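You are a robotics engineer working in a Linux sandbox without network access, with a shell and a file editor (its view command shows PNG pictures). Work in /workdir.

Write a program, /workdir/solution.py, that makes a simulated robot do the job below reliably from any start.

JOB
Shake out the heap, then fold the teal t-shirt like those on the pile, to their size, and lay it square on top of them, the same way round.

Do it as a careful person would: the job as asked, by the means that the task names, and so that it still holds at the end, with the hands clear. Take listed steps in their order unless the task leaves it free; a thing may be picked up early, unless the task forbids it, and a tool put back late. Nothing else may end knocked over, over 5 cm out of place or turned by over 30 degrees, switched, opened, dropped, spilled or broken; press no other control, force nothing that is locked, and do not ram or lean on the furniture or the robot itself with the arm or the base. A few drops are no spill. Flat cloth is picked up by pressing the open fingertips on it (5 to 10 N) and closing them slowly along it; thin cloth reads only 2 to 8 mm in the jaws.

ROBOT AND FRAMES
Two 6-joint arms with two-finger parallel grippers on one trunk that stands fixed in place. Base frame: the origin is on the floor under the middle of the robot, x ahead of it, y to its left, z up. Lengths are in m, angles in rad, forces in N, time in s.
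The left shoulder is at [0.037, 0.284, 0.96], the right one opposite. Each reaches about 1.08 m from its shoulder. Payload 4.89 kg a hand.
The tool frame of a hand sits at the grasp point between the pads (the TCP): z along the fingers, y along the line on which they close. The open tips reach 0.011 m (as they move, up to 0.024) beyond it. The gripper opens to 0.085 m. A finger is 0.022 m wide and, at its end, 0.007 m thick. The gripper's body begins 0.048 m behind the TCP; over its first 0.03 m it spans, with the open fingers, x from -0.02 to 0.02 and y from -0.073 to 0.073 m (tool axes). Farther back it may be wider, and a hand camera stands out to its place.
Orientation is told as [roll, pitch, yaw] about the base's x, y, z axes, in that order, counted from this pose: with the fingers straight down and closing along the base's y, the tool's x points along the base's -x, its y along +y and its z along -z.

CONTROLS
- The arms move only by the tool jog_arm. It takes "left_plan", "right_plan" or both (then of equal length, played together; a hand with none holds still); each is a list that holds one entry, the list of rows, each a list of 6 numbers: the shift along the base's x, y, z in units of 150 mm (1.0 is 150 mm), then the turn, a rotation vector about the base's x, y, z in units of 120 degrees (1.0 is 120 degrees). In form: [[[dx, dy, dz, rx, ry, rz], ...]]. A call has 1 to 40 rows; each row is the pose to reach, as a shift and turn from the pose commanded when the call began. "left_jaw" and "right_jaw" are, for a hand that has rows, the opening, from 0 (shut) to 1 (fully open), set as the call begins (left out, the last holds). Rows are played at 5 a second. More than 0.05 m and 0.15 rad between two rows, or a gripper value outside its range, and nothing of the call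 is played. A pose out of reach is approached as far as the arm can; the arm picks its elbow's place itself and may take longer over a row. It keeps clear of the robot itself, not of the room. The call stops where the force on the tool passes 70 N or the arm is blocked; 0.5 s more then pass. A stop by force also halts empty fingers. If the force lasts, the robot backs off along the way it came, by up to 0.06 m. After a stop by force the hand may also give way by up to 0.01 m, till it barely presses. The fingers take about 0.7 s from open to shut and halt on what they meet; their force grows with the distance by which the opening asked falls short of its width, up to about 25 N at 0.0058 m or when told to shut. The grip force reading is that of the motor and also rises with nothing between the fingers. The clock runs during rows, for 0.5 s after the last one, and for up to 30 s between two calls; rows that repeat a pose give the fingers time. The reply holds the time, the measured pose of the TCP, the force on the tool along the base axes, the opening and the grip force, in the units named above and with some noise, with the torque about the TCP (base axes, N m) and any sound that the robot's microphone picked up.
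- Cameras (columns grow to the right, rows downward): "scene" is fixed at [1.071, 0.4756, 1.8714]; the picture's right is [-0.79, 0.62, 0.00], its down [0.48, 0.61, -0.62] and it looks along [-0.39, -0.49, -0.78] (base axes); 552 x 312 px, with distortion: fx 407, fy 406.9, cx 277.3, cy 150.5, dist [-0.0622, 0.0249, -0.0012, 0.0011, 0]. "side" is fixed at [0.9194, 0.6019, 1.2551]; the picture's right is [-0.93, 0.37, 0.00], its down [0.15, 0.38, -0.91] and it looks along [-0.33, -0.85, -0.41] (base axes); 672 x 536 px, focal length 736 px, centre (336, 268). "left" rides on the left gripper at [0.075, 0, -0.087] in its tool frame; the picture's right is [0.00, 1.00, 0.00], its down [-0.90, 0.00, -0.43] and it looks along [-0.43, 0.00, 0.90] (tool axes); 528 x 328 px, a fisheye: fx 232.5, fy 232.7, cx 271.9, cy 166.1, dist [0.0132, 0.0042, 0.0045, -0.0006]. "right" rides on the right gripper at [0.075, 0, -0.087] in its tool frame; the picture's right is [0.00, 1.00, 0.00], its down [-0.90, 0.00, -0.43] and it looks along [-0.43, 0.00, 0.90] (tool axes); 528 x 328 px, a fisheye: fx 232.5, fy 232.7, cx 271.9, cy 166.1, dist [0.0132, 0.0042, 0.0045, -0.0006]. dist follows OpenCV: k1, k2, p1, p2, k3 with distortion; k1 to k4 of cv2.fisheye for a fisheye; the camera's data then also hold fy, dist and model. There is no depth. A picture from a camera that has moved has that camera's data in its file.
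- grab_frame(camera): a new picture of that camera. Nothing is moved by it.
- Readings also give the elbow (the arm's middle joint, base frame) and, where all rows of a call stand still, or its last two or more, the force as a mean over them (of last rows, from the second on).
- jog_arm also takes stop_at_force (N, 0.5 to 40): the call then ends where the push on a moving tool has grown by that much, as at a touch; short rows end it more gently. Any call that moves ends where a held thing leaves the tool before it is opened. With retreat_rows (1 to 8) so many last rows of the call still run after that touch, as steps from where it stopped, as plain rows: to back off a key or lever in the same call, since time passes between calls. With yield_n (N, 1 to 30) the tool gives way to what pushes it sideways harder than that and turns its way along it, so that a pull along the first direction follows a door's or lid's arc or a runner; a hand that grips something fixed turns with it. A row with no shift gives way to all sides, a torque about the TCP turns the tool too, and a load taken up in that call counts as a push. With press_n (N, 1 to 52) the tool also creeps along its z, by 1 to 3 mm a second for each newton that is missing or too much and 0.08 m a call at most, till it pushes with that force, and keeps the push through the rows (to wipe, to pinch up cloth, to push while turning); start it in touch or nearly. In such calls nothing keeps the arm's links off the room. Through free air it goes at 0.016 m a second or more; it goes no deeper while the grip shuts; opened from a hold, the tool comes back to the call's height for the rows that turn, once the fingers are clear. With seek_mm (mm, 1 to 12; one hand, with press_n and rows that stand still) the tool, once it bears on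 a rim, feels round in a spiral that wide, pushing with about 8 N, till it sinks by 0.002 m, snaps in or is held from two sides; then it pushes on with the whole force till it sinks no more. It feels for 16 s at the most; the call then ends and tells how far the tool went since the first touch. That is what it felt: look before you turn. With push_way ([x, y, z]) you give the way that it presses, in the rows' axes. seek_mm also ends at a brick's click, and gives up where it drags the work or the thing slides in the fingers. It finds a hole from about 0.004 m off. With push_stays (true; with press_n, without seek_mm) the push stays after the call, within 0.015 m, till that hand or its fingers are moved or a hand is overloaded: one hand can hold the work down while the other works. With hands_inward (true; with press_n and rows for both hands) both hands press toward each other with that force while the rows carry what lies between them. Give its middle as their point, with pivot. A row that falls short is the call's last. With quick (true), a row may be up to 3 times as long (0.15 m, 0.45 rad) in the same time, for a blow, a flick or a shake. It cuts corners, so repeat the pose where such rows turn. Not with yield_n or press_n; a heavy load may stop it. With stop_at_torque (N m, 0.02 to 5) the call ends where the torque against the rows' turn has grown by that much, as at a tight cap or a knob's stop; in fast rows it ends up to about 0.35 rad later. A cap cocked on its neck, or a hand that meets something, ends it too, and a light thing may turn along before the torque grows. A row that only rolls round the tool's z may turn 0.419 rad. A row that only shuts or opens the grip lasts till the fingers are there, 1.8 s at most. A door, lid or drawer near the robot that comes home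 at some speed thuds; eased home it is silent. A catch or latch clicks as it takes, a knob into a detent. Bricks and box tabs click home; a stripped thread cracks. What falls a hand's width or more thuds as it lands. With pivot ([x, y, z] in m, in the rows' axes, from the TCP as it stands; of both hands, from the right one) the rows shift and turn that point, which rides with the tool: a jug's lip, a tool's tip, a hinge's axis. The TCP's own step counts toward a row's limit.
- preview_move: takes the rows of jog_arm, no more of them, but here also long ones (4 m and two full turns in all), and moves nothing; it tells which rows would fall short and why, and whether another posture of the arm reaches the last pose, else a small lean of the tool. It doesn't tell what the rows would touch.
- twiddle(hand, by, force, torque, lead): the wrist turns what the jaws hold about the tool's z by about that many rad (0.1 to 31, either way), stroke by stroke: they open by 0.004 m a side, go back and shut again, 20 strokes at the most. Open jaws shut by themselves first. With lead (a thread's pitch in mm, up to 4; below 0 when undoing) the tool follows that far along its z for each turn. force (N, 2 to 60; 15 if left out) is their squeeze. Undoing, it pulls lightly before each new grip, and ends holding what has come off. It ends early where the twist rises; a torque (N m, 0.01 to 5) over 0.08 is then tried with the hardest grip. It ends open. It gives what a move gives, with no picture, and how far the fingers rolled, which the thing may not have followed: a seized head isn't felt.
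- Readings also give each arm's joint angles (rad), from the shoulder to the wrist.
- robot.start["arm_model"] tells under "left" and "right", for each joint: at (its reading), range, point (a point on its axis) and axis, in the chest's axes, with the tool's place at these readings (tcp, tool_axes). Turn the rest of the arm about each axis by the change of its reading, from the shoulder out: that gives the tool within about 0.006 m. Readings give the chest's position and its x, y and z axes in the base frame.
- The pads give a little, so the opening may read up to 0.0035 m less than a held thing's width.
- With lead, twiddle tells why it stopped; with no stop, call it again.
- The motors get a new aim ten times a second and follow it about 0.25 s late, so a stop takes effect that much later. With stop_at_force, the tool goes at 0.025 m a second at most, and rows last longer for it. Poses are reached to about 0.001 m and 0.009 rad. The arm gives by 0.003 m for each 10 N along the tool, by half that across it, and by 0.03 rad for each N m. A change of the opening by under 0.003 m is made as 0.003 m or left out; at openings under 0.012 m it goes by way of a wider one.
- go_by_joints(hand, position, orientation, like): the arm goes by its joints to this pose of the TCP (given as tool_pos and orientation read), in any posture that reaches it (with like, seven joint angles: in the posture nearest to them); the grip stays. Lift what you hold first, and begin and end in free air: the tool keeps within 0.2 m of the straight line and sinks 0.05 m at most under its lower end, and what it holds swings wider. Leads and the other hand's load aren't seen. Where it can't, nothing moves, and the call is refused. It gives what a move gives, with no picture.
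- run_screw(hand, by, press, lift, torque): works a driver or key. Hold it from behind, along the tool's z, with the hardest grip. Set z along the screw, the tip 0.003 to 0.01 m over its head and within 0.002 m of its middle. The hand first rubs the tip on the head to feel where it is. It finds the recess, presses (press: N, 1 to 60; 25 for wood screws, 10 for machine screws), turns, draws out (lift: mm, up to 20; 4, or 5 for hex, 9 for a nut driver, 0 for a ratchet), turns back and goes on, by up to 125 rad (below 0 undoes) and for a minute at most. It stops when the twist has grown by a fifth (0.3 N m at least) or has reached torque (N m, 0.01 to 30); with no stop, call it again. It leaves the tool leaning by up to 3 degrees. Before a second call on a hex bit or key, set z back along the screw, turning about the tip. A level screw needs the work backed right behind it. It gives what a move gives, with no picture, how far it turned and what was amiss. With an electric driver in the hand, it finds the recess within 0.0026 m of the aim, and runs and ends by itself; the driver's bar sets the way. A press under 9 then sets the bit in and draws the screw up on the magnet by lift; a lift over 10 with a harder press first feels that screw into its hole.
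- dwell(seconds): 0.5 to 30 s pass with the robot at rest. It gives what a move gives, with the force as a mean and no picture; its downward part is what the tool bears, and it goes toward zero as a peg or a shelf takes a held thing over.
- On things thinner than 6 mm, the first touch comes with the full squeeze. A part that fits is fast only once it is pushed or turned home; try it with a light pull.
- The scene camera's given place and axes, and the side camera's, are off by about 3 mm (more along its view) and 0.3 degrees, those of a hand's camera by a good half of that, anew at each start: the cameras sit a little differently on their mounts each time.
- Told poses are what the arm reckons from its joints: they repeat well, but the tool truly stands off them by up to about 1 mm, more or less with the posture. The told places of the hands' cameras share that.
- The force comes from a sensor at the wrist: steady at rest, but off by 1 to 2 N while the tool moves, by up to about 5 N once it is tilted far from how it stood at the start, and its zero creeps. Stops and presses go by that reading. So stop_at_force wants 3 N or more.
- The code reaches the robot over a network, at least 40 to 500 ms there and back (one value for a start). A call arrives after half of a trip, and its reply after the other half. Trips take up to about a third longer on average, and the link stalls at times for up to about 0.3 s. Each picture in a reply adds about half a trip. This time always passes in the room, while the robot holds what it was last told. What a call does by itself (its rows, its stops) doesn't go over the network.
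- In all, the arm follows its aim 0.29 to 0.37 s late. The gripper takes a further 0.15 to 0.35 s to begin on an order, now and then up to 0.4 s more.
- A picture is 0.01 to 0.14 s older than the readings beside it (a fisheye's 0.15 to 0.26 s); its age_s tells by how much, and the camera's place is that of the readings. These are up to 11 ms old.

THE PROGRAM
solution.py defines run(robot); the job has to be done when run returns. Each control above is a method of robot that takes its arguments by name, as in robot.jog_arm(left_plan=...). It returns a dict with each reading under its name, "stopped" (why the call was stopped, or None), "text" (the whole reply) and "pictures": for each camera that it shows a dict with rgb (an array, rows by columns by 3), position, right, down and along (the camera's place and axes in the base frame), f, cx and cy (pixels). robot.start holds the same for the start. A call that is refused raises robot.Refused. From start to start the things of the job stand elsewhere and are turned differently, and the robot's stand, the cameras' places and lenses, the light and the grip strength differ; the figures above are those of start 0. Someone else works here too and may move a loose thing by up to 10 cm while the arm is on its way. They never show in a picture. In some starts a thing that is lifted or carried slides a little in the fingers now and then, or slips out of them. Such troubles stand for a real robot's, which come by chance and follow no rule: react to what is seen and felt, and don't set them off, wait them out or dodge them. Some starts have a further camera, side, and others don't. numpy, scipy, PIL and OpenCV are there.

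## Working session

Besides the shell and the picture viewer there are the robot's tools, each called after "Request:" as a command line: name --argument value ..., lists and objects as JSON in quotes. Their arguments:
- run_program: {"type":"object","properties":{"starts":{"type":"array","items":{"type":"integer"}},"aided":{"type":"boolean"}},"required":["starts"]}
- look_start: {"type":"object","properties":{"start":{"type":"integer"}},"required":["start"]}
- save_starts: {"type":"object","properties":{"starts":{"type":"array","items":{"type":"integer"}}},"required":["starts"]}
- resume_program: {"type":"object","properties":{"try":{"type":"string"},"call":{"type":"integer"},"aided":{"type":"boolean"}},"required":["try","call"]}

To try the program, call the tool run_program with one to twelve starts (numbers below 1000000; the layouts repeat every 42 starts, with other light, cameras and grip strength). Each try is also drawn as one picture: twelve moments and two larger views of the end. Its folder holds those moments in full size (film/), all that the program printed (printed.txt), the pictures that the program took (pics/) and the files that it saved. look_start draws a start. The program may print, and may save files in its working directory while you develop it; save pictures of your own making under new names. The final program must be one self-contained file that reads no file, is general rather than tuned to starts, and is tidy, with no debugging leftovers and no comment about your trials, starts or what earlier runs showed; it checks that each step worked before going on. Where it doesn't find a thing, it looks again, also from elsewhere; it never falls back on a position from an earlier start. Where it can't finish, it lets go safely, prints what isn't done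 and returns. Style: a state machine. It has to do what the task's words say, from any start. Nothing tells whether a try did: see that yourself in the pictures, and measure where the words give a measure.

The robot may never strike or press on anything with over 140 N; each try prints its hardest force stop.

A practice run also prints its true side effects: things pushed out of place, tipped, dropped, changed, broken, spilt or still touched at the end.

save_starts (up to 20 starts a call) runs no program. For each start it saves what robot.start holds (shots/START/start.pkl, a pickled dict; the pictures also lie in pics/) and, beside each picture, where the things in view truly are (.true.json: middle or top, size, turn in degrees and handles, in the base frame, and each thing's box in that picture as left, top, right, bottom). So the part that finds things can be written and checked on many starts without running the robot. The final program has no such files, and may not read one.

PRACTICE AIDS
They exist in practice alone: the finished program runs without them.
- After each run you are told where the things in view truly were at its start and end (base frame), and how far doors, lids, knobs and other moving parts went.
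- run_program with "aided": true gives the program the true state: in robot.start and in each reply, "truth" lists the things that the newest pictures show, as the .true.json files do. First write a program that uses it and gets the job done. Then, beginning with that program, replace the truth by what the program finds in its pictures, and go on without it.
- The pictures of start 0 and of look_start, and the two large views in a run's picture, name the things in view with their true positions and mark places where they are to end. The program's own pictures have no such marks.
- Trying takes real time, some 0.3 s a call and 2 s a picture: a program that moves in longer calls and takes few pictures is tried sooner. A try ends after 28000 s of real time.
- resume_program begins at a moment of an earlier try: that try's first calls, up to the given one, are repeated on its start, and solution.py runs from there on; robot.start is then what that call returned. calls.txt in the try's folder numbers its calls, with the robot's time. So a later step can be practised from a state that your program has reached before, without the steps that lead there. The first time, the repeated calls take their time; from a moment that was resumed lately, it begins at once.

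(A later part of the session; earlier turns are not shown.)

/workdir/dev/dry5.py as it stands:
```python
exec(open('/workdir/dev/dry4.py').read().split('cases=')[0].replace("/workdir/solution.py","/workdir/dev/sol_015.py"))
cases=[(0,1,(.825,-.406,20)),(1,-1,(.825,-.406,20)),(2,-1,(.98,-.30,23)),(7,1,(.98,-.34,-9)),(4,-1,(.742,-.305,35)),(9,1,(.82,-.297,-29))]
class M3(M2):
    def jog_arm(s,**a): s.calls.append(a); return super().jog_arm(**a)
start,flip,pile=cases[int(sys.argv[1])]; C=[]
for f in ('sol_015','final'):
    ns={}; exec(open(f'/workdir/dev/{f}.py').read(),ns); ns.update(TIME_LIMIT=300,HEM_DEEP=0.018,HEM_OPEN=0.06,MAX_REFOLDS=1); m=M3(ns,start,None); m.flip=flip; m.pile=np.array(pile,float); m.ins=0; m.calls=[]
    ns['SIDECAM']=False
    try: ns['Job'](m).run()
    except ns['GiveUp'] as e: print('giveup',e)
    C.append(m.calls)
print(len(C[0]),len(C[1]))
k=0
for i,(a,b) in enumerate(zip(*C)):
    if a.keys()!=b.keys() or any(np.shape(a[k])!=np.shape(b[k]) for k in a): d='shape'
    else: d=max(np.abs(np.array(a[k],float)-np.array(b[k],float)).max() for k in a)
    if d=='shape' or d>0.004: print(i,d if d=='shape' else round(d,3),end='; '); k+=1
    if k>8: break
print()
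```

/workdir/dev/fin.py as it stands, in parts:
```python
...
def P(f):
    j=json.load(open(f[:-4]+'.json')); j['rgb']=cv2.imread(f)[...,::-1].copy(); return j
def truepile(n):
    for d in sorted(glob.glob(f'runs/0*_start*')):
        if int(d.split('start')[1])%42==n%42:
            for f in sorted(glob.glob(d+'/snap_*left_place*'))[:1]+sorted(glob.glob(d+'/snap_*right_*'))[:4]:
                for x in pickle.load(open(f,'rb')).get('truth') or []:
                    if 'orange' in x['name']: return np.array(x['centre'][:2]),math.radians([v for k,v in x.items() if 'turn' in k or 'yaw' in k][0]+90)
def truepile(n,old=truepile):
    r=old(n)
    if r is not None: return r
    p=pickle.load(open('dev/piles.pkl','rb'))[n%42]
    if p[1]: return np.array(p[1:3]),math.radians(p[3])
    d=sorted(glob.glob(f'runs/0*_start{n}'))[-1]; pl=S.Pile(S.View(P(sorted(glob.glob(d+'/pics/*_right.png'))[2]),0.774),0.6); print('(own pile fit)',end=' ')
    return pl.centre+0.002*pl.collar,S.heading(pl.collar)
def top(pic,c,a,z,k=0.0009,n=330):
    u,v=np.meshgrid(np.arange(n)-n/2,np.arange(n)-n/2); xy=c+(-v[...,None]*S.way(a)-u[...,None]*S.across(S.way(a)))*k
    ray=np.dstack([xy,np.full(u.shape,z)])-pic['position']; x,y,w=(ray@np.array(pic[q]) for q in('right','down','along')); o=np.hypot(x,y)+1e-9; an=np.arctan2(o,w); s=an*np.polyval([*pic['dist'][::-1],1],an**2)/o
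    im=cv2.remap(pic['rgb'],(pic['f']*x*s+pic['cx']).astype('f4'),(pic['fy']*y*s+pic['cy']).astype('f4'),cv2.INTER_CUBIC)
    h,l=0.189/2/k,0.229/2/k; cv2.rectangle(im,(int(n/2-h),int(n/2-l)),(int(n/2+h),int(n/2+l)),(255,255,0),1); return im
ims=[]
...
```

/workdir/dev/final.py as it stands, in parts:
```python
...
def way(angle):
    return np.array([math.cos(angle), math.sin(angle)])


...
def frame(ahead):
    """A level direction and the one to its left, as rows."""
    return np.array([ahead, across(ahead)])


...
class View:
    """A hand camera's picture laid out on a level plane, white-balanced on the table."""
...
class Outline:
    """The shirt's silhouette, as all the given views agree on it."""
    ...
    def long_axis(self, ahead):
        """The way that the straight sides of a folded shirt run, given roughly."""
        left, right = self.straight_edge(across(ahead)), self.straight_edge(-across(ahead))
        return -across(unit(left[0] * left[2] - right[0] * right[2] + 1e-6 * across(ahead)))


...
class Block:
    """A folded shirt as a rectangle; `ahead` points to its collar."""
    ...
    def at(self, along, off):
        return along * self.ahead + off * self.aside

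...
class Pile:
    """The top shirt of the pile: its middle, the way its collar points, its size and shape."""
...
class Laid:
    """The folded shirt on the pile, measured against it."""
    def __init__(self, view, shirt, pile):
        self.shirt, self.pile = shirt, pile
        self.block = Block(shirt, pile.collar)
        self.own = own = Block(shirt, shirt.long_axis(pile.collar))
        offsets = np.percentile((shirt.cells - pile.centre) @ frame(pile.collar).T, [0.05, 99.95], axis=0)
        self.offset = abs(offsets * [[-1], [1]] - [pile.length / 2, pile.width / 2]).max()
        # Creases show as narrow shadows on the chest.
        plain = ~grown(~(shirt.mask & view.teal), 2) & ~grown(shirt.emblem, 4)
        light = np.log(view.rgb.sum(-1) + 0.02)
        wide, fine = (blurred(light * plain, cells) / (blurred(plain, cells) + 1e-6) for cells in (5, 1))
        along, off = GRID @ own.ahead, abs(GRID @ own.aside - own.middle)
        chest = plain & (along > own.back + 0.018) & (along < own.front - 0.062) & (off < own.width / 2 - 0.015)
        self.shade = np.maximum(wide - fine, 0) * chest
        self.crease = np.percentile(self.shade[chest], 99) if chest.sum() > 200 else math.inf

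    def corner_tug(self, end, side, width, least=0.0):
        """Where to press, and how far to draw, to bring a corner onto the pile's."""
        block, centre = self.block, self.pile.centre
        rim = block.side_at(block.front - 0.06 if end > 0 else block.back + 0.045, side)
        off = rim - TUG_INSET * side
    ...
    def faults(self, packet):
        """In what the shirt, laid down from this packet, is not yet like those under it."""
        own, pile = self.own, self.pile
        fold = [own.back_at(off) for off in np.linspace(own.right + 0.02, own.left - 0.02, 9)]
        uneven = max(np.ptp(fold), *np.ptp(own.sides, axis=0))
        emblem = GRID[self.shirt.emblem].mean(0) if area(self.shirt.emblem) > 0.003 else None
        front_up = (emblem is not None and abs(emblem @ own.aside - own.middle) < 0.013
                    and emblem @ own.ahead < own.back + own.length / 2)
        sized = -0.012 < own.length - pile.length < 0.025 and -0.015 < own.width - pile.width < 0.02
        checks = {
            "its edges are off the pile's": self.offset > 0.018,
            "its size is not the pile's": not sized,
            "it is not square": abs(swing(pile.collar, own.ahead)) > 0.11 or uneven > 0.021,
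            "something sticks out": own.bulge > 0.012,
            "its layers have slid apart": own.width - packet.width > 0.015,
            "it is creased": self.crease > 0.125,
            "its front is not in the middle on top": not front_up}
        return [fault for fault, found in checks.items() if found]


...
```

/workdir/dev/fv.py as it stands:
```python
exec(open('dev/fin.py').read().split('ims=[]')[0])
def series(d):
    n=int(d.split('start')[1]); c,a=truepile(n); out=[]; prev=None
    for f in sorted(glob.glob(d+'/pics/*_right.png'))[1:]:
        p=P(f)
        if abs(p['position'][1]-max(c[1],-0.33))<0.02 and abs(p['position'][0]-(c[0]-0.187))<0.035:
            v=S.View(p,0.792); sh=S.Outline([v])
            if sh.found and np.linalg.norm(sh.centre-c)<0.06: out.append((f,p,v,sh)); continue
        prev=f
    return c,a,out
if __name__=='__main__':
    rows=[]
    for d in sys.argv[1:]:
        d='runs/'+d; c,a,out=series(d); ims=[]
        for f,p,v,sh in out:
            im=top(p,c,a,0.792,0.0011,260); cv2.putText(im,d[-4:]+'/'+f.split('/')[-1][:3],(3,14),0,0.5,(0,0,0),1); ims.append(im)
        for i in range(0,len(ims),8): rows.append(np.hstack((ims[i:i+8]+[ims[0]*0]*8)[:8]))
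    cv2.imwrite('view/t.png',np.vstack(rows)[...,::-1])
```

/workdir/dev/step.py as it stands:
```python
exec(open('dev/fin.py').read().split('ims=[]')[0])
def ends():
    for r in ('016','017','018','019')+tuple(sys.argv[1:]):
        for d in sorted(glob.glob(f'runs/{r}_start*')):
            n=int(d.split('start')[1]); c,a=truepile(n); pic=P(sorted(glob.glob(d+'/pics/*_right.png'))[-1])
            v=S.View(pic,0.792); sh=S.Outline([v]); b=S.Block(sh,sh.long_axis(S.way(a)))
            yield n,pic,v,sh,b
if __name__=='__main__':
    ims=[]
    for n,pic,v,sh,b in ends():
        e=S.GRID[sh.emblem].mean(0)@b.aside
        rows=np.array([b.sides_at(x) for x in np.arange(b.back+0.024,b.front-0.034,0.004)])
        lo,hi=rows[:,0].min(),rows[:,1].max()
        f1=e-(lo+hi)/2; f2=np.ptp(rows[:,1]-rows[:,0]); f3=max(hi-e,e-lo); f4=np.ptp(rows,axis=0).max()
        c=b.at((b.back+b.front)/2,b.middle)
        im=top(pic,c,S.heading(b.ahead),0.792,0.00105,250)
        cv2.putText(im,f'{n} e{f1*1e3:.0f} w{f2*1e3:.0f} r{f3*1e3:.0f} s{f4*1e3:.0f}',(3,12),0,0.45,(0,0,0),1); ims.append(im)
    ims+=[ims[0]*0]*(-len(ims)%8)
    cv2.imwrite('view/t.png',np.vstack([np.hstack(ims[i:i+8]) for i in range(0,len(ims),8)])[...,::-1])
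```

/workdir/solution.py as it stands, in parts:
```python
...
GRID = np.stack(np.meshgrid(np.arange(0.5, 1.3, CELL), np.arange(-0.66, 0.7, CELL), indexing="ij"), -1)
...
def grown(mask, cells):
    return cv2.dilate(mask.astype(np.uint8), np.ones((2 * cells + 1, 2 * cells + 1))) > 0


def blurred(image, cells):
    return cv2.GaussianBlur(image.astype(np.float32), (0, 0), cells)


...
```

View /workdir/view/t.png

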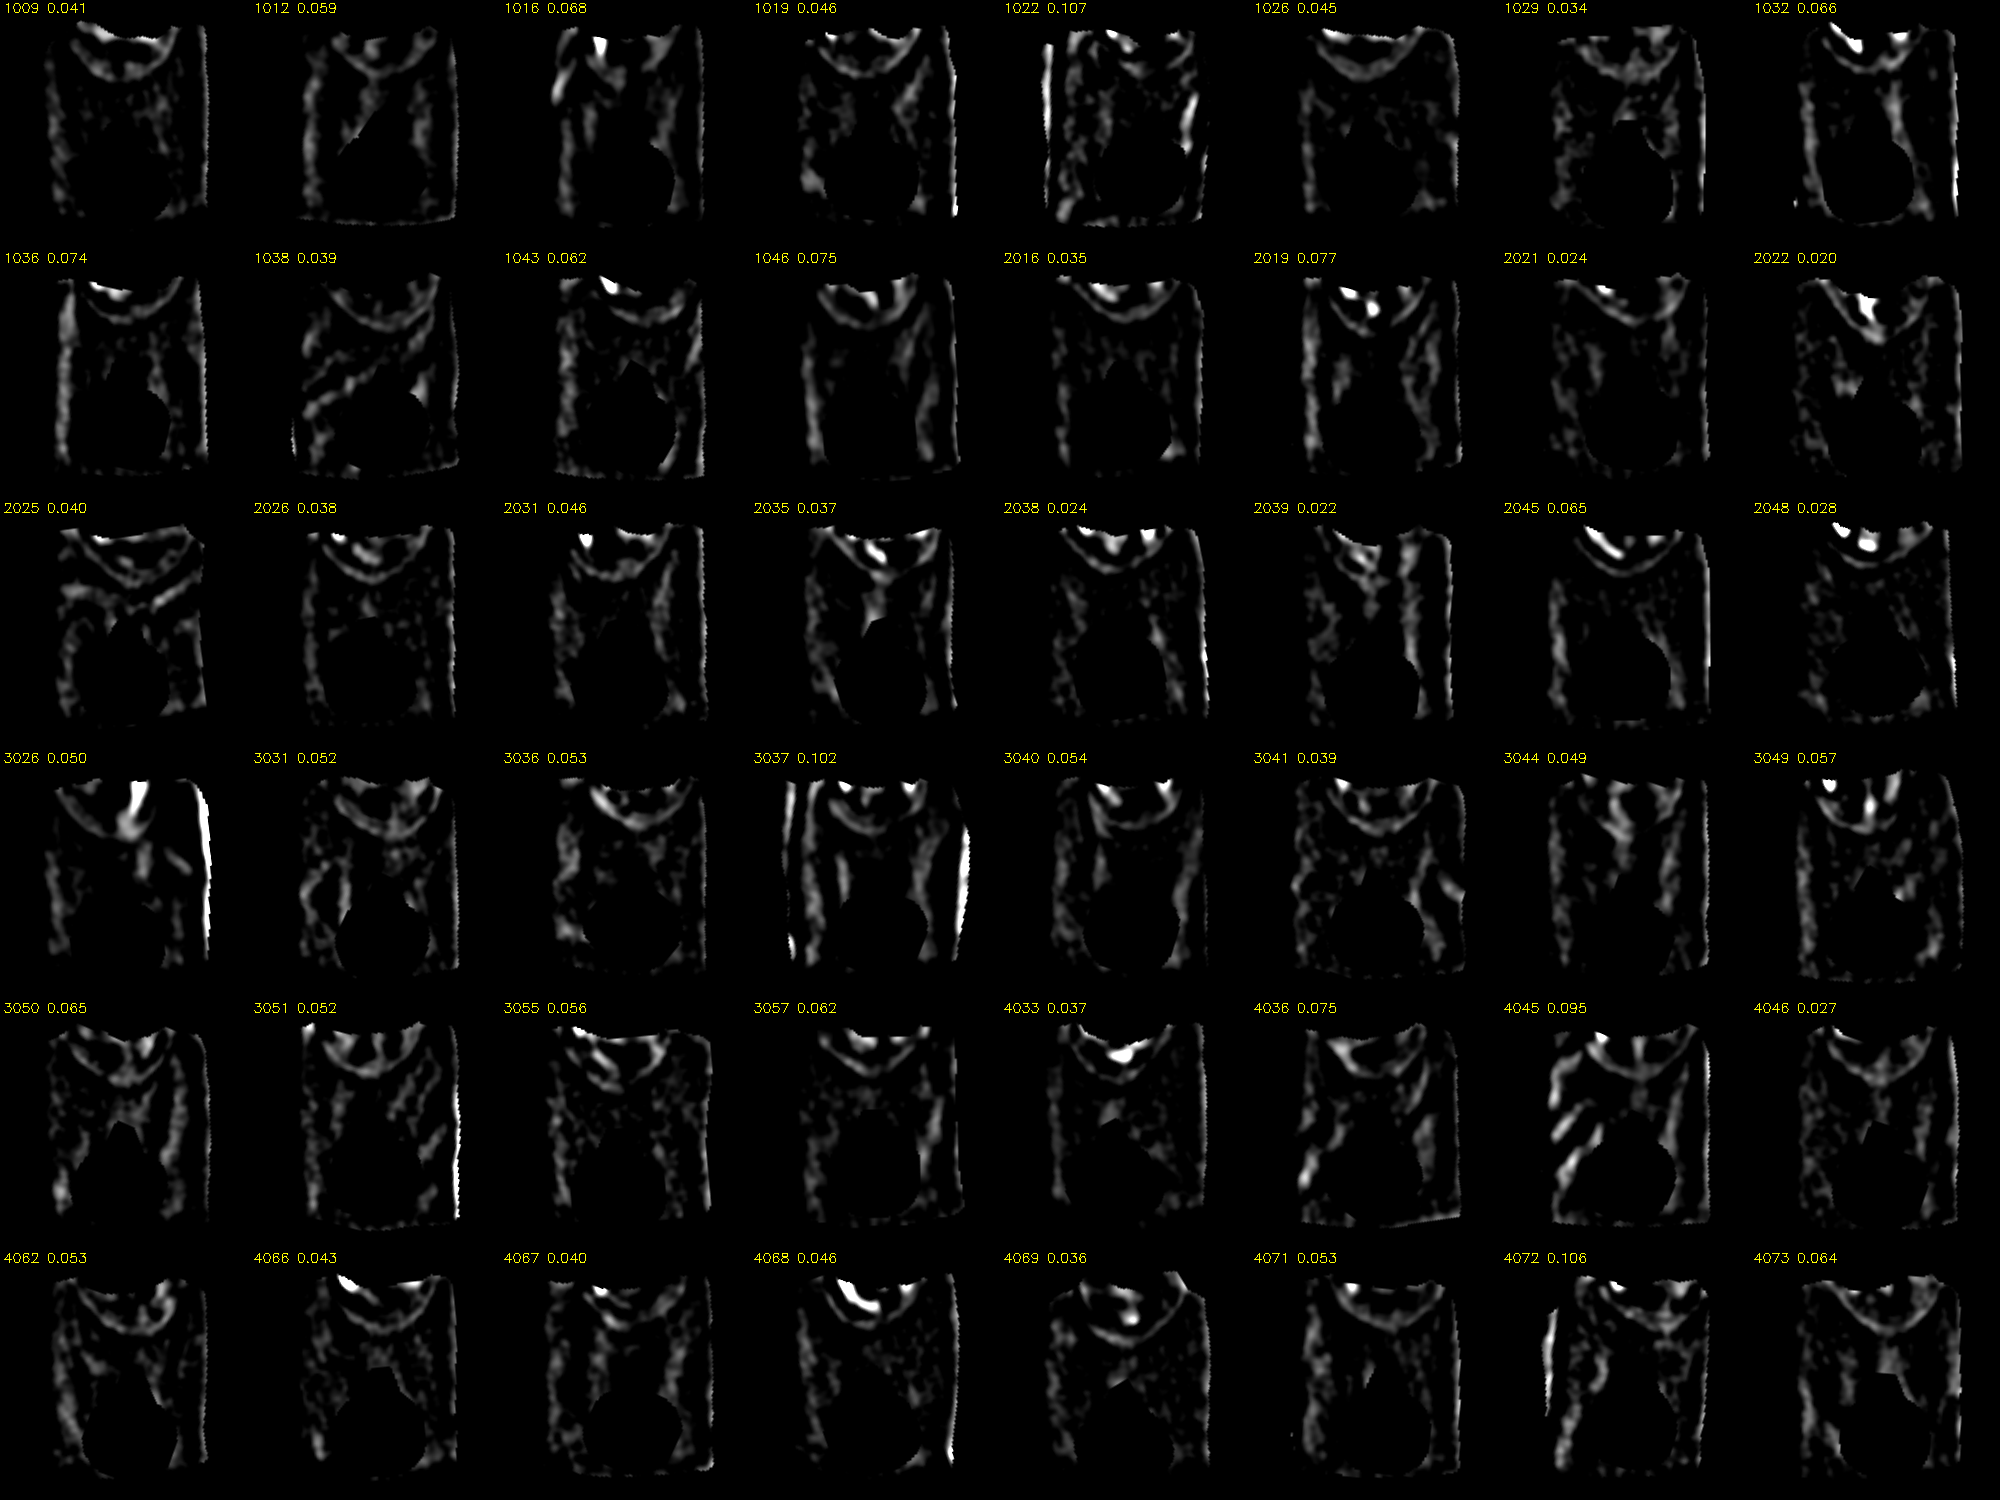

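```bash
cd /workdir && cat > dev/step3.py <<'EOF'
src=open('dev/step.py').read().split("if __name__")[0]; exec(src)
from solution import *
from collections import defaultdict
res=defaultdict(list)
for n,pic,v,sh,b in ends():
    plain=~grown(~(sh.mask&v.teal),2)&~grown(sh.emblem,4)
    light=np.log(v.rgb.sum(-1)+0.02)
    along=GRID@b.ahead
    for cells in (3,5):
        wide,fine=(blurred(light*plain,c)/(blurred(plain,c)+1e-6) for c in (cells,1))
        shade=np.maximum(wide-fine,0)
        for lo,hi in ((4,8),(4,9),(5,9),(5,10)):
            band=plain&~grown(~sh.mask,lo)&grown(~sh.mask,hi)&(along>b.back+0.04)&(along<b.front-0.04)
            for q in (95,98):
                res[cells,lo,hi,q].append((round(float(np.percentile(shade[band],q)),3),n))
for k,r in res.items():
    r=sorted(r)[::-1]; print(k,r[:7])
EOF
sed -n '/^def grown/,/^def area/p' solution.py; python3 dev/step3.py 2>&1 | tail -17 | cut -c1-170
```

```text
def grown(mask, cells):
    return cv2.dilate(mask.astype(np.uint8), np.ones((2 * cells + 1, 2 * cells + 1))) > 0


def blurred(image, cells):
    return cv2.GaussianBlur(image.astype(np.float32), (0, 0), cells)


def area(mask):
(own pile fit) (own pile fit) (3, 4, 8, 95) [(0.086, 1022), (0.082, 3037), (0.081, 4072), (0.07, 3026), (0.061, 4045), (0.05, 1016), (0.038, 4036)]
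(3, 4, 8, 98) [(0.136, 3026), (0.112, 3037), (0.106, 1022), (0.095, 4072), (0.077, 4045), (0.072, 1016), (0.059, 4036)]
(3, 4, 9, 95) [(0.085, 1022), (0.077, 4072), (0.077, 3037), (0.061, 4045), (0.059, 3026), (0.047, 1016), (0.04, 4036)]
(3, 4, 9, 98) [(0.132, 3026), (0.106, 1022), (0.102, 3037), (0.092, 4072), (0.073, 4045), (0.068, 1016), (0.061, 4036)]
(3, 5, 9, 95) [(0.066, 4072), (0.063, 4045), (0.054, 1022), (0.052, 1016), (0.044, 4036), (0.039, 3037), (0.039, 1012)]
(3, 5, 9, 98) [(0.092, 4072), (0.088, 1022), (0.079, 4033), (0.078, 4045), (0.074, 3037), (0.073, 1016), (0.068, 4036)]
(3, 5, 10, 95) [(0.062, 4045), (0.056, 1022), (0.054, 4072), (0.046, 1016), (0.042, 4036), (0.041, 2019), (0.04, 1036)]
(3, 5, 10, 98) [(0.09, 4072), (0.089, 1022), (0.073, 4045), (0.068, 1016), (0.067, 3037), (0.06, 4036), (0.059, 4033)]
(5, 4, 8, 95) [(0.167, 3026), (0.145, 3037), (0.121, 4072), (0.115, 1022), (0.09, 4045), (0.085, 1016), (0.061, 4036)]
(5, 4, 8, 98) [(0.264, 3026), (0.196, 3037), (0.144, 1022), (0.137, 4072), (0.117, 1016), (0.116, 4045), (0.094, 4036)]
(5, 4, 9, 95) [(0.14, 3026), (0.135, 3037), (0.113, 1022), (0.111, 4072), (0.093, 4045), (0.083, 1016), (0.068, 4036)]
(5, 4, 9, 98) [(0.24, 3026), (0.182, 3037), (0.144, 1022), (0.131, 4072), (0.129, 4033), (0.117, 4045), (0.113, 1016)]
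(5, 5, 9, 95) [(0.1, 4045), (0.093, 4072), (0.087, 1016), (0.083, 3037), (0.076, 1022), (0.072, 4036), (0.065, 1012)]
(5, 5, 9, 98) [(0.16, 4033), (0.131, 4072), (0.119, 4045), (0.119, 3037), (0.118, 4036), (0.118, 1016), (0.113, 1022)]
(5, 5, 10, 95) [(0.099, 4045), (0.086, 4072), (0.083, 1022), (0.08, 1016), (0.075, 4036), (0.072, 2019), (0.071, 1036)]
(5, 5, 10, 98) [(0.124, 4072), (0.124, 1022), (0.123, 4033), (0.12, 4045), (0.113, 1016), (0.112, 3037), (0.106, 4036)]
```

```bash
cd /workdir && python3 - <<'EOF'
p='dev/final.py'
s=open(p).read()
def rep(a,b):
    global s
    assert s.count(a)==1,(a,s.count(a))
    s=s.replace(a,b)
rep('''        self.crease = np.percentile(self.shade[chest], 99) if chest.sum() > 200 else math.inf
''','''        self.crease = np.percentile(self.shade[chest], 99) if chest.sum() > 200 else math.inf
        # A lower layer that lies out beside the top one shows as a shadow just inside the rim.
        band = plain & grown(~shirt.mask, 8) & ~grown(~shirt.mask, 4)
        band &= (along > own.back + 0.04) & (along < own.front - 0.04)
        self.ledge = np.percentile((wide - fine)[band], 95) if band.any() else math.inf
''')
rep('''"its layers have slid apart": own.width - packet.width > 0.015,''','''"its layers have slid apart": self.ledge > 0.105 or own.width - packet.width > 0.015,''')
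open(p,'w').write(s)
EOF
diff dev/final.py dev/final_019.py; cp dev/final.py solution.py; cp dev/final.py dev/final_020.py
cat > dev/step4.py <<'EOF'
src=open('dev/step.py').read().split("if __name__")[0]; exec(src)
from types import SimpleNamespace as N
out=[]
for n,pic,v,sh,b in ends():
    pile=N(centre=b.at((b.back+b.front)/2,b.middle),collar=b.ahead,length=0.221,width=0.186)
    l=S.Laid(v,sh,pile); out.append((round(float(l.ledge),3),n,l.faults(b)))
for o in sorted(out)[::-1][:8]: print(o)
EOF
python3 dev/step4.py 2>&1 | tail -8; python3 dev/dry5.py 0 2>&1 | tail -3 | cut -c1-160; awk 'length>120' solution.py | wc -l
```

```text
546,549d545
<         # A lower layer that lies out beside the top one shows as a shadow just inside the rim.
<         band = plain & grown(~shirt.mask, 8) & ~grown(~shirt.mask, 4)
<         band &= (along > own.back + 0.04) & (along < own.front - 0.04)
<         self.ledge = np.percentile((wide - fine)[band], 95) if band.any() else math.inf
589c585
<             "its layers have slid apart": self.ledge > 0.105 or own.width - packet.width > 0.015,
---
>             "its layers have slid apart": own.width - packet.width > 0.015,
(own pile fit) (own pile fit) (0.167, 3026, ['its layers have slid apart'])
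(0.145, 3037, ['its layers have slid apart'])
(0.121, 4072, ['its layers have slid apart'])
(0.115, 1022, ['its layers have slid apart', 'its front is not in the middle on top'])
(0.09, 4045, [])
(0.085, 1016, [])
(0.061, 4036, [])
(0.061, 1012, [])
Not done: the shirt lies folded on the pile, but its size is not the pile's and its front is not in the middle on top.
138 217
5 0.025; 6 0.007; 9 0.024; 15 0.124; 37 0.016; 38 0.033; 40 0.016; 44 0.034; 46 0.034; 
0
```

Request:
run_program --starts '[5040,5043,5048,5051,5053,5057,5058,5061,5064,5068,5078,5080]'

```text
start 5040: the program ran to its end; ended at 274 s after 118 calls; force stops 0; side effects: none; picture: runs/020_start5040/film.png
truly, at the start (base frame, m): teal t-shirt middle [0.796, -0.017, 0.77], its own corners (two of the hem, then the upper outer ends) [[0.725, -0.025, 0.742], [0.78, -0.018, 0.741], [0.832, -0.119, 0.741], [0.736, 0.058, 0.741]], the middle of its top edge [0.883, -0.044, 0.744], 20% lying open; folded orange t-shirt middle [0.897, -0.364, 0.771], turned -96.0 degrees; folded blue t-shirt middle [0.907, -0.367, 0.75], turned -99.0 degrees
truly, at the end (base frame, m): teal t-shirt middle [0.882, -0.368, 0.796], its own corners (two of the hem, then the upper outer ends) [[0.992, -0.337, 0.783], [0.993, -0.422, 0.788], [0.899, -0.315, 0.793], [0.904, -0.414, 0.802]], the middle of its top edge [0.985, -0.391, 0.786], 26% lying open
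Done: the shirt is folded to 0.221 x 0.177 m on a pile of 0.221 x 0.187 m, within 0.005 m of its edges.

start 5043: the program ran to its end; ended at 703 s after 298 calls; force stops 0; side effects: none; picture: runs/020_start5043/film.png
truly, at the start (base frame, m): teal t-shirt middle [0.778, -0.043, 0.77], its own corners (two of the hem, then the upper outer ends) [[0.849, -0.035, 0.742], [0.794, -0.041, 0.741], [0.742, 0.059, 0.741], [0.838, -0.118, 0.741]], the middle of its top edge [0.691, -0.016, 0.744], 20% lying open
truly, at the end (base frame, m): teal t-shirt middle [0.881, -0.293, 0.795], its own corners (two of the hem, then the upper outer ends) [[0.971, -0.25, 0.783], [0.995, -0.283, 0.795], [0.884, -0.225, 0.799], [0.918, -0.32, 0.791]], the middle of its top edge [0.981, -0.258, 0.808], 25% lying open
Folding the shirt anew, as its layers have slid apart and its front is not in the middle on top.
Done: the shirt is folded to 0.223 x 0.181 m on a pile of 0.221 x 0.187 m, within 0.006 m of its edges.

start 5048: the program ran to its end; ended at 920 s after 392 calls; force stops 0; side effects: none; picture: runs/020_start5048/film.png
truly, at the start (base frame, m): teal t-shirt middle [0.778, -0.042, 0.77], its own corners (two of the hem, then the upper outer ends) [[0.849, -0.034, 0.742], [0.794, -0.041, 0.741], [0.742, 0.059, 0.741], [0.838, -0.118, 0.741]], the middle of its top edge [0.691, -0.016, 0.744], 20% lying open; folded orange t-shirt middle [0.795, -0.299, 0.771], turned -76.0 degrees; folded blue t-shirt middle [0.805, -0.287, 0.75], turned -79.0 degrees
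truly, at the end (base frame, m): teal t-shirt middle [0.787, -0.303, 0.794], its own corners (two of the hem, then the upper outer ends) [[0.894, -0.227, 0.79], [0.903, -0.324, 0.787], [0.798, -0.244, 0.799], [0.821, -0.331, 0.787]], the middle of its top edge [0.887, -0.263, 0.806], 28% lying open
Folding the shirt anew, as it is not square and its front is not in the middle on top.
Setback in string_out: a pinch closed on nothing.
Done: the shirt is folded to 0.220 x 0.193 m on a pile of 0.222 x 0.185 m, within 0.009 m of its edges.

start 5051: the program ran to its end; ended at 363 s after 159 calls; force stops 0; side effects: none; picture: runs/020_start5051/film.png
truly, at the start (base frame, m): teal t-shirt middle [0.778, -0.042, 0.77], its own corners (two of the hem, then the upper outer ends) [[0.849, -0.034, 0.742], [0.794, -0.041, 0.741], [0.742, 0.059, 0.741], [0.838, -0.118, 0.741]], the middle of its top edge [0.691, -0.016, 0.744], 20% lying open
truly, at the end (base frame, m): teal t-shirt middle [0.945, -0.305, 0.795], its own corners (two of the hem, then the upper outer ends) [[1.055, -0.238, 0.792], [1.06, -0.353, 0.789], [0.968, -0.246, 0.8], [0.974, -0.352, 0.793]], the middle of its top edge [1.046, -0.301, 0.788], 26% lying open
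Done: the shirt is folded to 0.224 x 0.175 m on a pile of 0.220 x 0.185 m, within 0.006 m of its edges.

start 5053: the program ran to its end; ended at 975 s after 391 calls; force stops 0; side effects: none; picture: runs/020_start5053/film.png
truly, at the start (base frame, m): teal t-shirt middle [0.778, -0.042, 0.77], its own corners (two of the hem, then the upper outer ends) [[0.849, -0.034, 0.742], [0.794, -0.041, 0.741], [0.742, 0.059, 0.741], [0.838, -0.118, 0.741]], the middle of its top edge [0.691, -0.016, 0.744], 20% lying open
truly, at the end (base frame, m): teal t-shirt middle [0.867, -0.394, 0.794], its own corners (two of the hem, then the upper outer ends) [[0.954, -0.323, 0.785], [0.985, -0.381, 0.793], [0.855, -0.32, 0.79], [0.901, -0.431, 0.794]], the middle of its top edge [0.974, -0.367, 0.792], 26% lying open
Done: the shirt is folded to 0.225 x 0.176 m on a pile of 0.221 x 0.186 m, within 0.006 m of its edges.

start 5057: the program ran to its end; ended at 1559 s after 664 calls; force stops 0; side effects: none; picture: runs/020_start5057/film.png
truly, at the start (base frame, m): teal t-shirt middle [0.796, -0.017, 0.77], its own corners (two of the hem, then the upper outer ends) [[0.725, -0.025, 0.742], [0.78, -0.019, 0.741], [0.832, -0.119, 0.741], [0.736, 0.058, 0.741]], the middle of its top edge [0.883, -0.044, 0.744], 20% lying open
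truly, at the end (base frame, m): teal t-shirt middle [0.873, -0.436, 0.795], its own corners (two of the hem, then the upper outer ends) [[0.945, -0.351, 0.786], [0.977, -0.414, 0.795], [0.88, -0.396, 0.8], [0.918, -0.477, 0.798]], the middle of its top edge [0.982, -0.407, 0.789], 27% lying open
Folding the shirt anew, as it is creased.
Folding the shirt anew, as its front is not in the middle on top.
Folding the shirt anew, as it is creased and its front is not in the middle on top.
Setback in string_out: the shirt left the fingers.
Not done: the shirt lies folded on the pile, but its front is not in the middle on top.

start 5058: the program ran to its end; ended at 275 s after 117 calls; force stops 0; side effects: none; picture: runs/020_start5058/film.png
truly, at the start (base frame, m): teal t-shirt middle [0.796, -0.017, 0.77], its own corners (two of the hem, then the upper outer ends) [[0.725, -0.025, 0.742], [0.78, -0.019, 0.741], [0.832, -0.119, 0.741], [0.736, 0.058, 0.741]], the middle of its top edge [0.883, -0.044, 0.744], 20% lying open; folded orange t-shirt middle [0.856, -0.288, 0.771], turned -114.0 degrees; folded blue t-shirt middle [0.865, -0.284, 0.75], turned -117.0 degrees
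truly, at the end (base frame, m): teal t-shirt middle [0.844, -0.29, 0.797], its own corners (two of the hem, then the upper outer ends) [[0.961, -0.293, 0.789], [0.911, -0.347, 0.803], [0.862, -0.267, 0.789], [0.858, -0.342, 0.806]], the middle of its top edge [0.937, -0.343, 0.799], 26% lying open
Done: the shirt is folded to 0.221 x 0.178 m on a pile of 0.221 x 0.187 m, within 0.005 m of its edges.

start 5061: the program ran to its end; ended at 268 s after 129 calls; force stops 0; side effects: none; picture: runs/020_start5061/film.png
truly, at the start (base frame, m): teal t-shirt middle [0.778, -0.043, 0.77], its own corners (two of the hem, then the upper outer ends) [[0.849, -0.035, 0.742], [0.794, -0.041, 0.741], [0.742, 0.059, 0.741], [0.838, -0.118, 0.741]], the middle of its top edge [0.691, -0.016, 0.744], 20% lying open; folded orange t-shirt middle [0.807, -0.34, 0.771], turned -90.0 degrees; folded blue t-shirt middle [0.817, -0.338, 0.75], turned -93.0 degrees
truly, at the end (base frame, m): teal t-shirt middle [0.797, -0.343, 0.795], its own corners (two of the hem, then the upper outer ends) [[0.922, -0.316, 0.795], [0.902, -0.412, 0.788], [0.82, -0.301, 0.795], [0.833, -0.392, 0.796]], the middle of its top edge [0.899, -0.346, 0.802], 25% lying open
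Done: the shirt is folded to 0.230 x 0.179 m on a pile of 0.222 x 0.186 m, within 0.007 m of its edges.

start 5064: the program ran to its end; ended at 233 s after 106 calls; force stops 0; side effects: none; picture: runs/020_start5064/film.png
truly, at the start (base frame, m): teal t-shirt middle [0.778, -0.042, 0.77], its own corners (two of the hem, then the upper outer ends) [[0.849, -0.034, 0.742], [0.794, -0.041, 0.741], [0.742, 0.059, 0.741], [0.838, -0.118, 0.741]], the middle of its top edge [0.691, -0.016, 0.744], 20% lying open; folded orange t-shirt middle [0.824, -0.301, 0.771], turned -97.0 degrees; folded blue t-shirt middle [0.834, -0.305, 0.75], turned -100.0 degrees
truly, at the end (base frame, m): teal t-shirt middle [0.815, -0.298, 0.795], its own corners (two of the hem, then the upper outer ends) [[0.922, -0.281, 0.788], [0.91, -0.339, 0.789], [0.823, -0.25, 0.794], [0.847, -0.349, 0.798]], the middle of its top edge [0.923, -0.315, 0.784], 26% lying open
Done: the shirt is folded to 0.216 x 0.180 m on a pile of 0.220 x 0.187 m, within 0.003 m of its edges.

start 5068: the program ran to its end; ended at 479 s after 219 calls; force stops 0; side effects: none; picture: runs/020_start5068/film.png
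truly, at the start (base frame, m): teal t-shirt middle [0.796, -0.017, 0.77], its own corners (two of the hem, then the upper outer ends) [[0.725, -0.025, 0.742], [0.78, -0.019, 0.741], [0.832, -0.119, 0.741], [0.736, 0.058, 0.741]], the middle of its top edge [0.883, -0.044, 0.744], 20% lying open
truly, at the end (base frame, m): teal t-shirt middle [0.909, -0.315, 0.797], its own corners (two of the hem, then the upper outer ends) [[1.01, -0.268, 0.79], [1.022, -0.332, 0.801], [0.917, -0.247, 0.803], [0.951, -0.354, 0.791]], the middle of its top edge [1.011, -0.29, 0.797], 25% lying open
Setback in fold_side: the side folds are uneven.
Done: the shirt is folded to 0.225 x 0.175 m on a pile of 0.221 x 0.187 m, within 0.006 m of its edges.

start 5078: the program ran to its end; ended at 329 s after 159 calls; force stops 0; side effects: none; picture: runs/020_start5078/film.png
truly, at the start (base frame, m): teal t-shirt middle [0.796, -0.017, 0.77], its own corners (two of the hem, then the upper outer ends) [[0.725, -0.025, 0.742], [0.78, -0.018, 0.741], [0.832, -0.119, 0.741], [0.736, 0.058, 0.741]], the middle of its top edge [0.883, -0.044, 0.744], 20% lying open; folded orange t-shirt middle [0.75, -0.392, 0.771], turned -90.0 degrees; folded blue t-shirt middle [0.76, -0.39, 0.75], turned -93.0 degrees
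truly, at the end (base frame, m): teal t-shirt middle [0.745, -0.396, 0.795], its own corners (two of the hem, then the upper outer ends) [[0.845, -0.329, 0.788], [0.822, -0.423, 0.786], [0.768, -0.342, 0.799], [0.785, -0.445, 0.808]], the middle of its top edge [0.863, -0.403, 0.782], 27% lying open
Done: the shirt is folded to 0.224 x 0.176 m on a pile of 0.222 x 0.187 m, within 0.005 m of its edges.

start 5080: the program ran to its end; ended at 761 s after 322 calls; force stops 0; side effects: none; picture: runs/020_start5080/film.png
truly, at the start (base frame, m): teal t-shirt middle [0.796, -0.017, 0.77], its own corners (two of the hem, then the upper outer ends) [[0.725, -0.025, 0.742], [0.78, -0.018, 0.741], [0.832, -0.119, 0.741], [0.736, 0.058, 0.741]], the middle of its top edge [0.883, -0.044, 0.744], 20% lying open
truly, at the end (base frame, m): teal t-shirt middle [0.874, -0.296, 0.797], its own corners (two of the hem, then the upper outer ends) [[0.973, -0.219, 0.792], [0.991, -0.312, 0.796], [0.887, -0.236, 0.802], [0.904, -0.332, 0.795]], the middle of its top edge [0.974, -0.278, 0.795], 25% lying open
Folding the shirt anew, as its layers have slid apart.
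Done: the shirt is folded to 0.224 x 0.180 m on a pile of 0.221 x 0.187 m, within 0.004 m of its edges.
```

```bash
cd /workdir && cmp solution.py dev/final_020.py && python3 dev/ws.py 020 2>&1 | tail -12; python3 dev/fin.py 020 2>&1 | tail -16; cp view/t.png view/end020.png
```

```text
5040 .....S180b3 P182x209 179/10 176/8
5043 ........S179b3 P184x212 175/54 182/20 188/10 193/6 .....S178b3 P183x207 166/17 170/10 179/13 180/7 180/8
5048 .....S179b2 P182x208 179/12 181/11 180/10 181/12 182/10 186/12 186/11 186/11 ...S146b103 .....S183b2 P184x210 168/39 183/25 187/11 188/11 193/5 192/6
5051 ......S175b3 P178x209 166/9 171/10 175/9 174/7 174/7
5053 ....................S140b88 ....S175b6 P183x209 168/10 171/6 169/6 176/7 177/6
5057 .S172b81 ..S177b6 P186x209 179/11 180/9 180/20 185/6 186/10 187/17 .S168b63 S123b65 S170b63 ...S172b3 P179x202 176/8 179/7 .S187b86 ....S179b3 P189x204 177/10 179/10 181/12 181/17 181/13 .S169b71 .....S178b4 P184x205 169/17 176/15 180/13 182/17 181/10 179/10 183/13 183/10
5058 ..S179b93 ...S177b6 P183x209 176/18 178/5
5061 ....S174b11 P194x207 176/7 178/6 178/7 179/8 178/8
5064 .....S176b5 P187x203 173/5 179/5 180/5
5068 ..S159b82 .....S168b5 S168b5 S206b54 ...S172b3 P178x210 172/12 174/6
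5078 ..S183b81 ...S171b4 P176x206 170/9 173/6 174/12 174/11 176/14 174/6
5080 ..........S176b4 P182x211 P181x205 171/19 178/12 180/10 180/9 ......S179b2 P184x212 171/10 179/6
5040 edges back,right,front,left mm [  4   3 -11 -10] size diff -9 -13 yaw 0.3 bulge 6
5043 edges back,right,front,left mm [  5  -3 -12  -4] size diff -8 -9 yaw 0.5 bulge 1
5048 edges back,right,front,left mm [-4  7 -3  3] size diff -9 3 yaw 3.6 bulge 2
5051 edges back,right,front,left mm [-3 -1 -3 -9] size diff -5 -15 yaw -0.2 bulge 4
5053 edges back,right,front,left mm [-4 -2 -2 -6] size diff -5 -12 yaw -2.0 bulge 6
5057 edges back,right,front,left mm [ 15  29 -29 -27] size diff -16 -6 yaw 1.5 bulge 7
5058 edges back,right,front,left mm [ 2  1 -9 -8] size diff -9 -11 yaw 0.6 bulge 4
5061 edges back,right,front,left mm [ 5 -2 -1 -3] size diff 1 -11 yaw -1.2 bulge 2
5064 edges back,right,front,left mm [-3  1 -7 -6] size diff -13 -9 yaw 1.1 bulge 3
5068 edges back,right,front,left mm [  7  -9 -12  -3] size diff -4 -15 yaw -0.9 bulge 3
5078 edges back,right,front,left mm [ -3   4  -2 -11] size diff -5 -15 yaw -0.0 bulge 4
5080 edges back,right,front,left mm [ 11 -22 -13  21] size diff -5 -10 yaw -5.1 bulge 2
```

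View /workdir/view/end020.png

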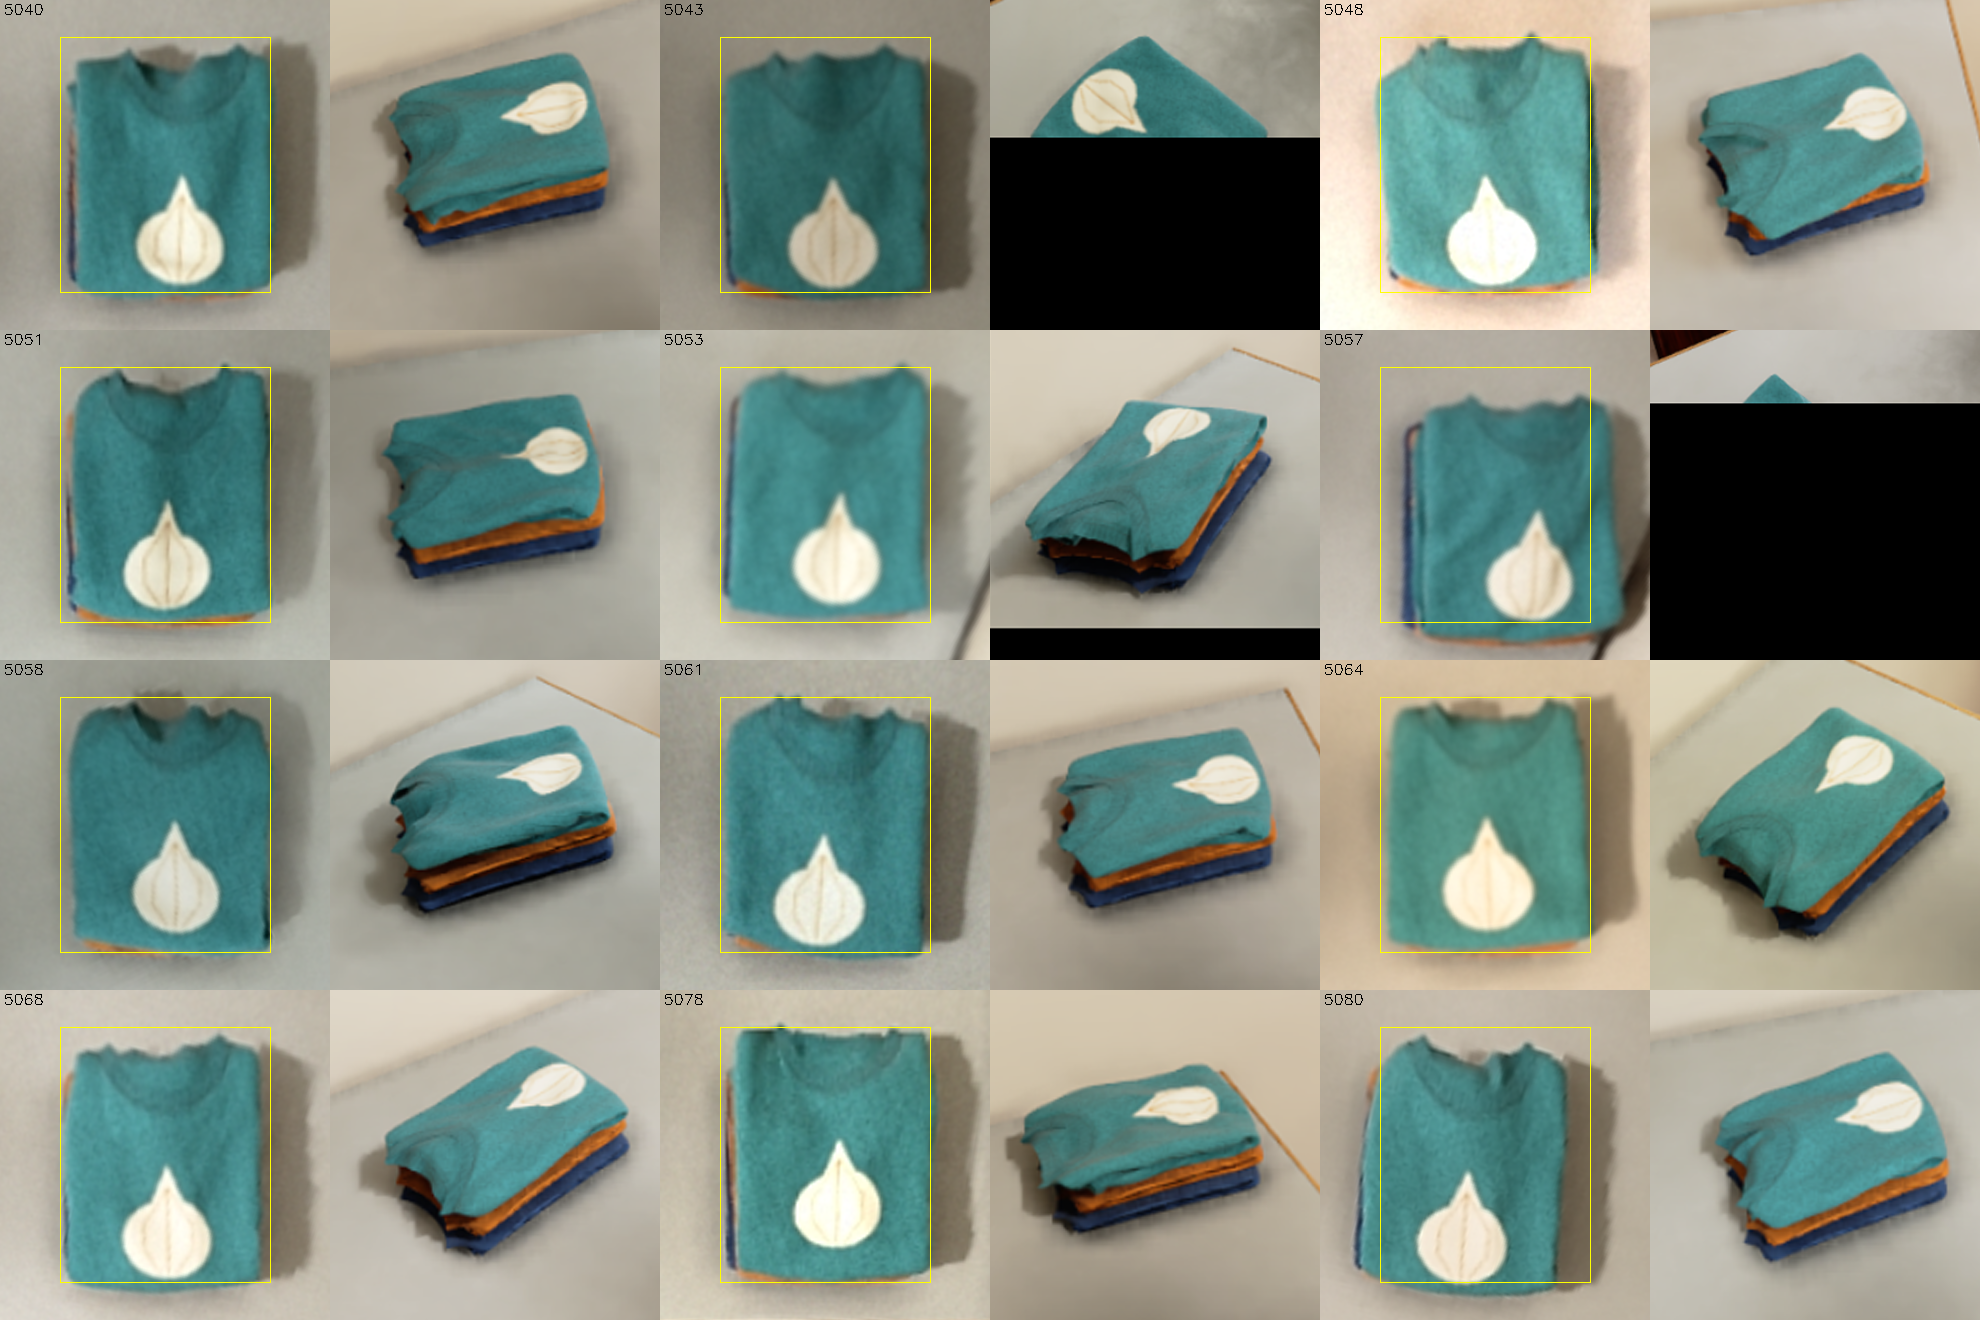

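```bash
cd /workdir && cat > dev/fv3.py <<'EOF'
exec(open('dev/fin.py').read().split('ims=[]')[0])
rows=[]
for d in sys.argv[1:]:
    d='runs/'+d; n=int(d.split('start')[1]); c,a=truepile(n); ims=[]; last=None; first=None
    for f in sorted(glob.glob(d+'/pics/*_right.png'))[1:]:
        p=P(f)
        if abs(p['position'][1]-max(c[1],-0.33))<0.05 and abs(p['position'][0]-(c[0]-0.187))<0.06:
            v=S.View(p,0.792); sh=S.Outline([v])
            on=sh.found and np.linalg.norm(sh.centre-c)<0.07; txt=''
            if on:
                b=S.Block(sh,sh.long_axis(S.way(a))); txt=' e%d'%round((S.GRID[sh.emblem].mean(0)@b.aside-b.middle)*1000); end=sh
            else:
                pl=S.Pile(S.View(p,0.774),0.6)
                if not(pl.found and pl.whole): continue
                last=pl; first=first or pl
            im=top(p,c,a,0.792 if on else 0.775,0.0014,220); cv2.putText(im,d[-4:]+'/'+f.split('/')[-1][:3]+txt,(3,14),0,0.5,(0,0,0),1); ims.append(im)
    o=(end.cells-last.centre-0.002*last.collar)@S.frame(last.collar).T
    print(n,'edges vs last seen pile',np.round((np.percentile(o,[0.05,99.95],axis=0)*[[-1],[1]]-[0.1145,0.0945]).ravel()*1000),'pile moved',np.round((last.centre-first.centre)*1000),'shirt vs first pile',np.round((end.centre-first.centre)*1000))
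    for i in range(0,len(ims),9): rows.append(np.hstack((ims[i:i+9]+[ims[0]*0]*9)[:9]))
cv2.imwrite('view/t.png',np.vstack(rows)[...,::-1])
EOF
python3 dev/fv3.py 020_start5057 020_start5080 2>&1 | tail
```

```text
5057 edges vs last seen pile [  7.  10. -20.  -9.] pile moved [ -2. -17.] shirt vs first pile [-10. -32.]
5080 edges vs last seen pile [ 2. -3. -6. -4.] pile moved [-2.  1.] shirt vs first pile [-7. -2.]
```

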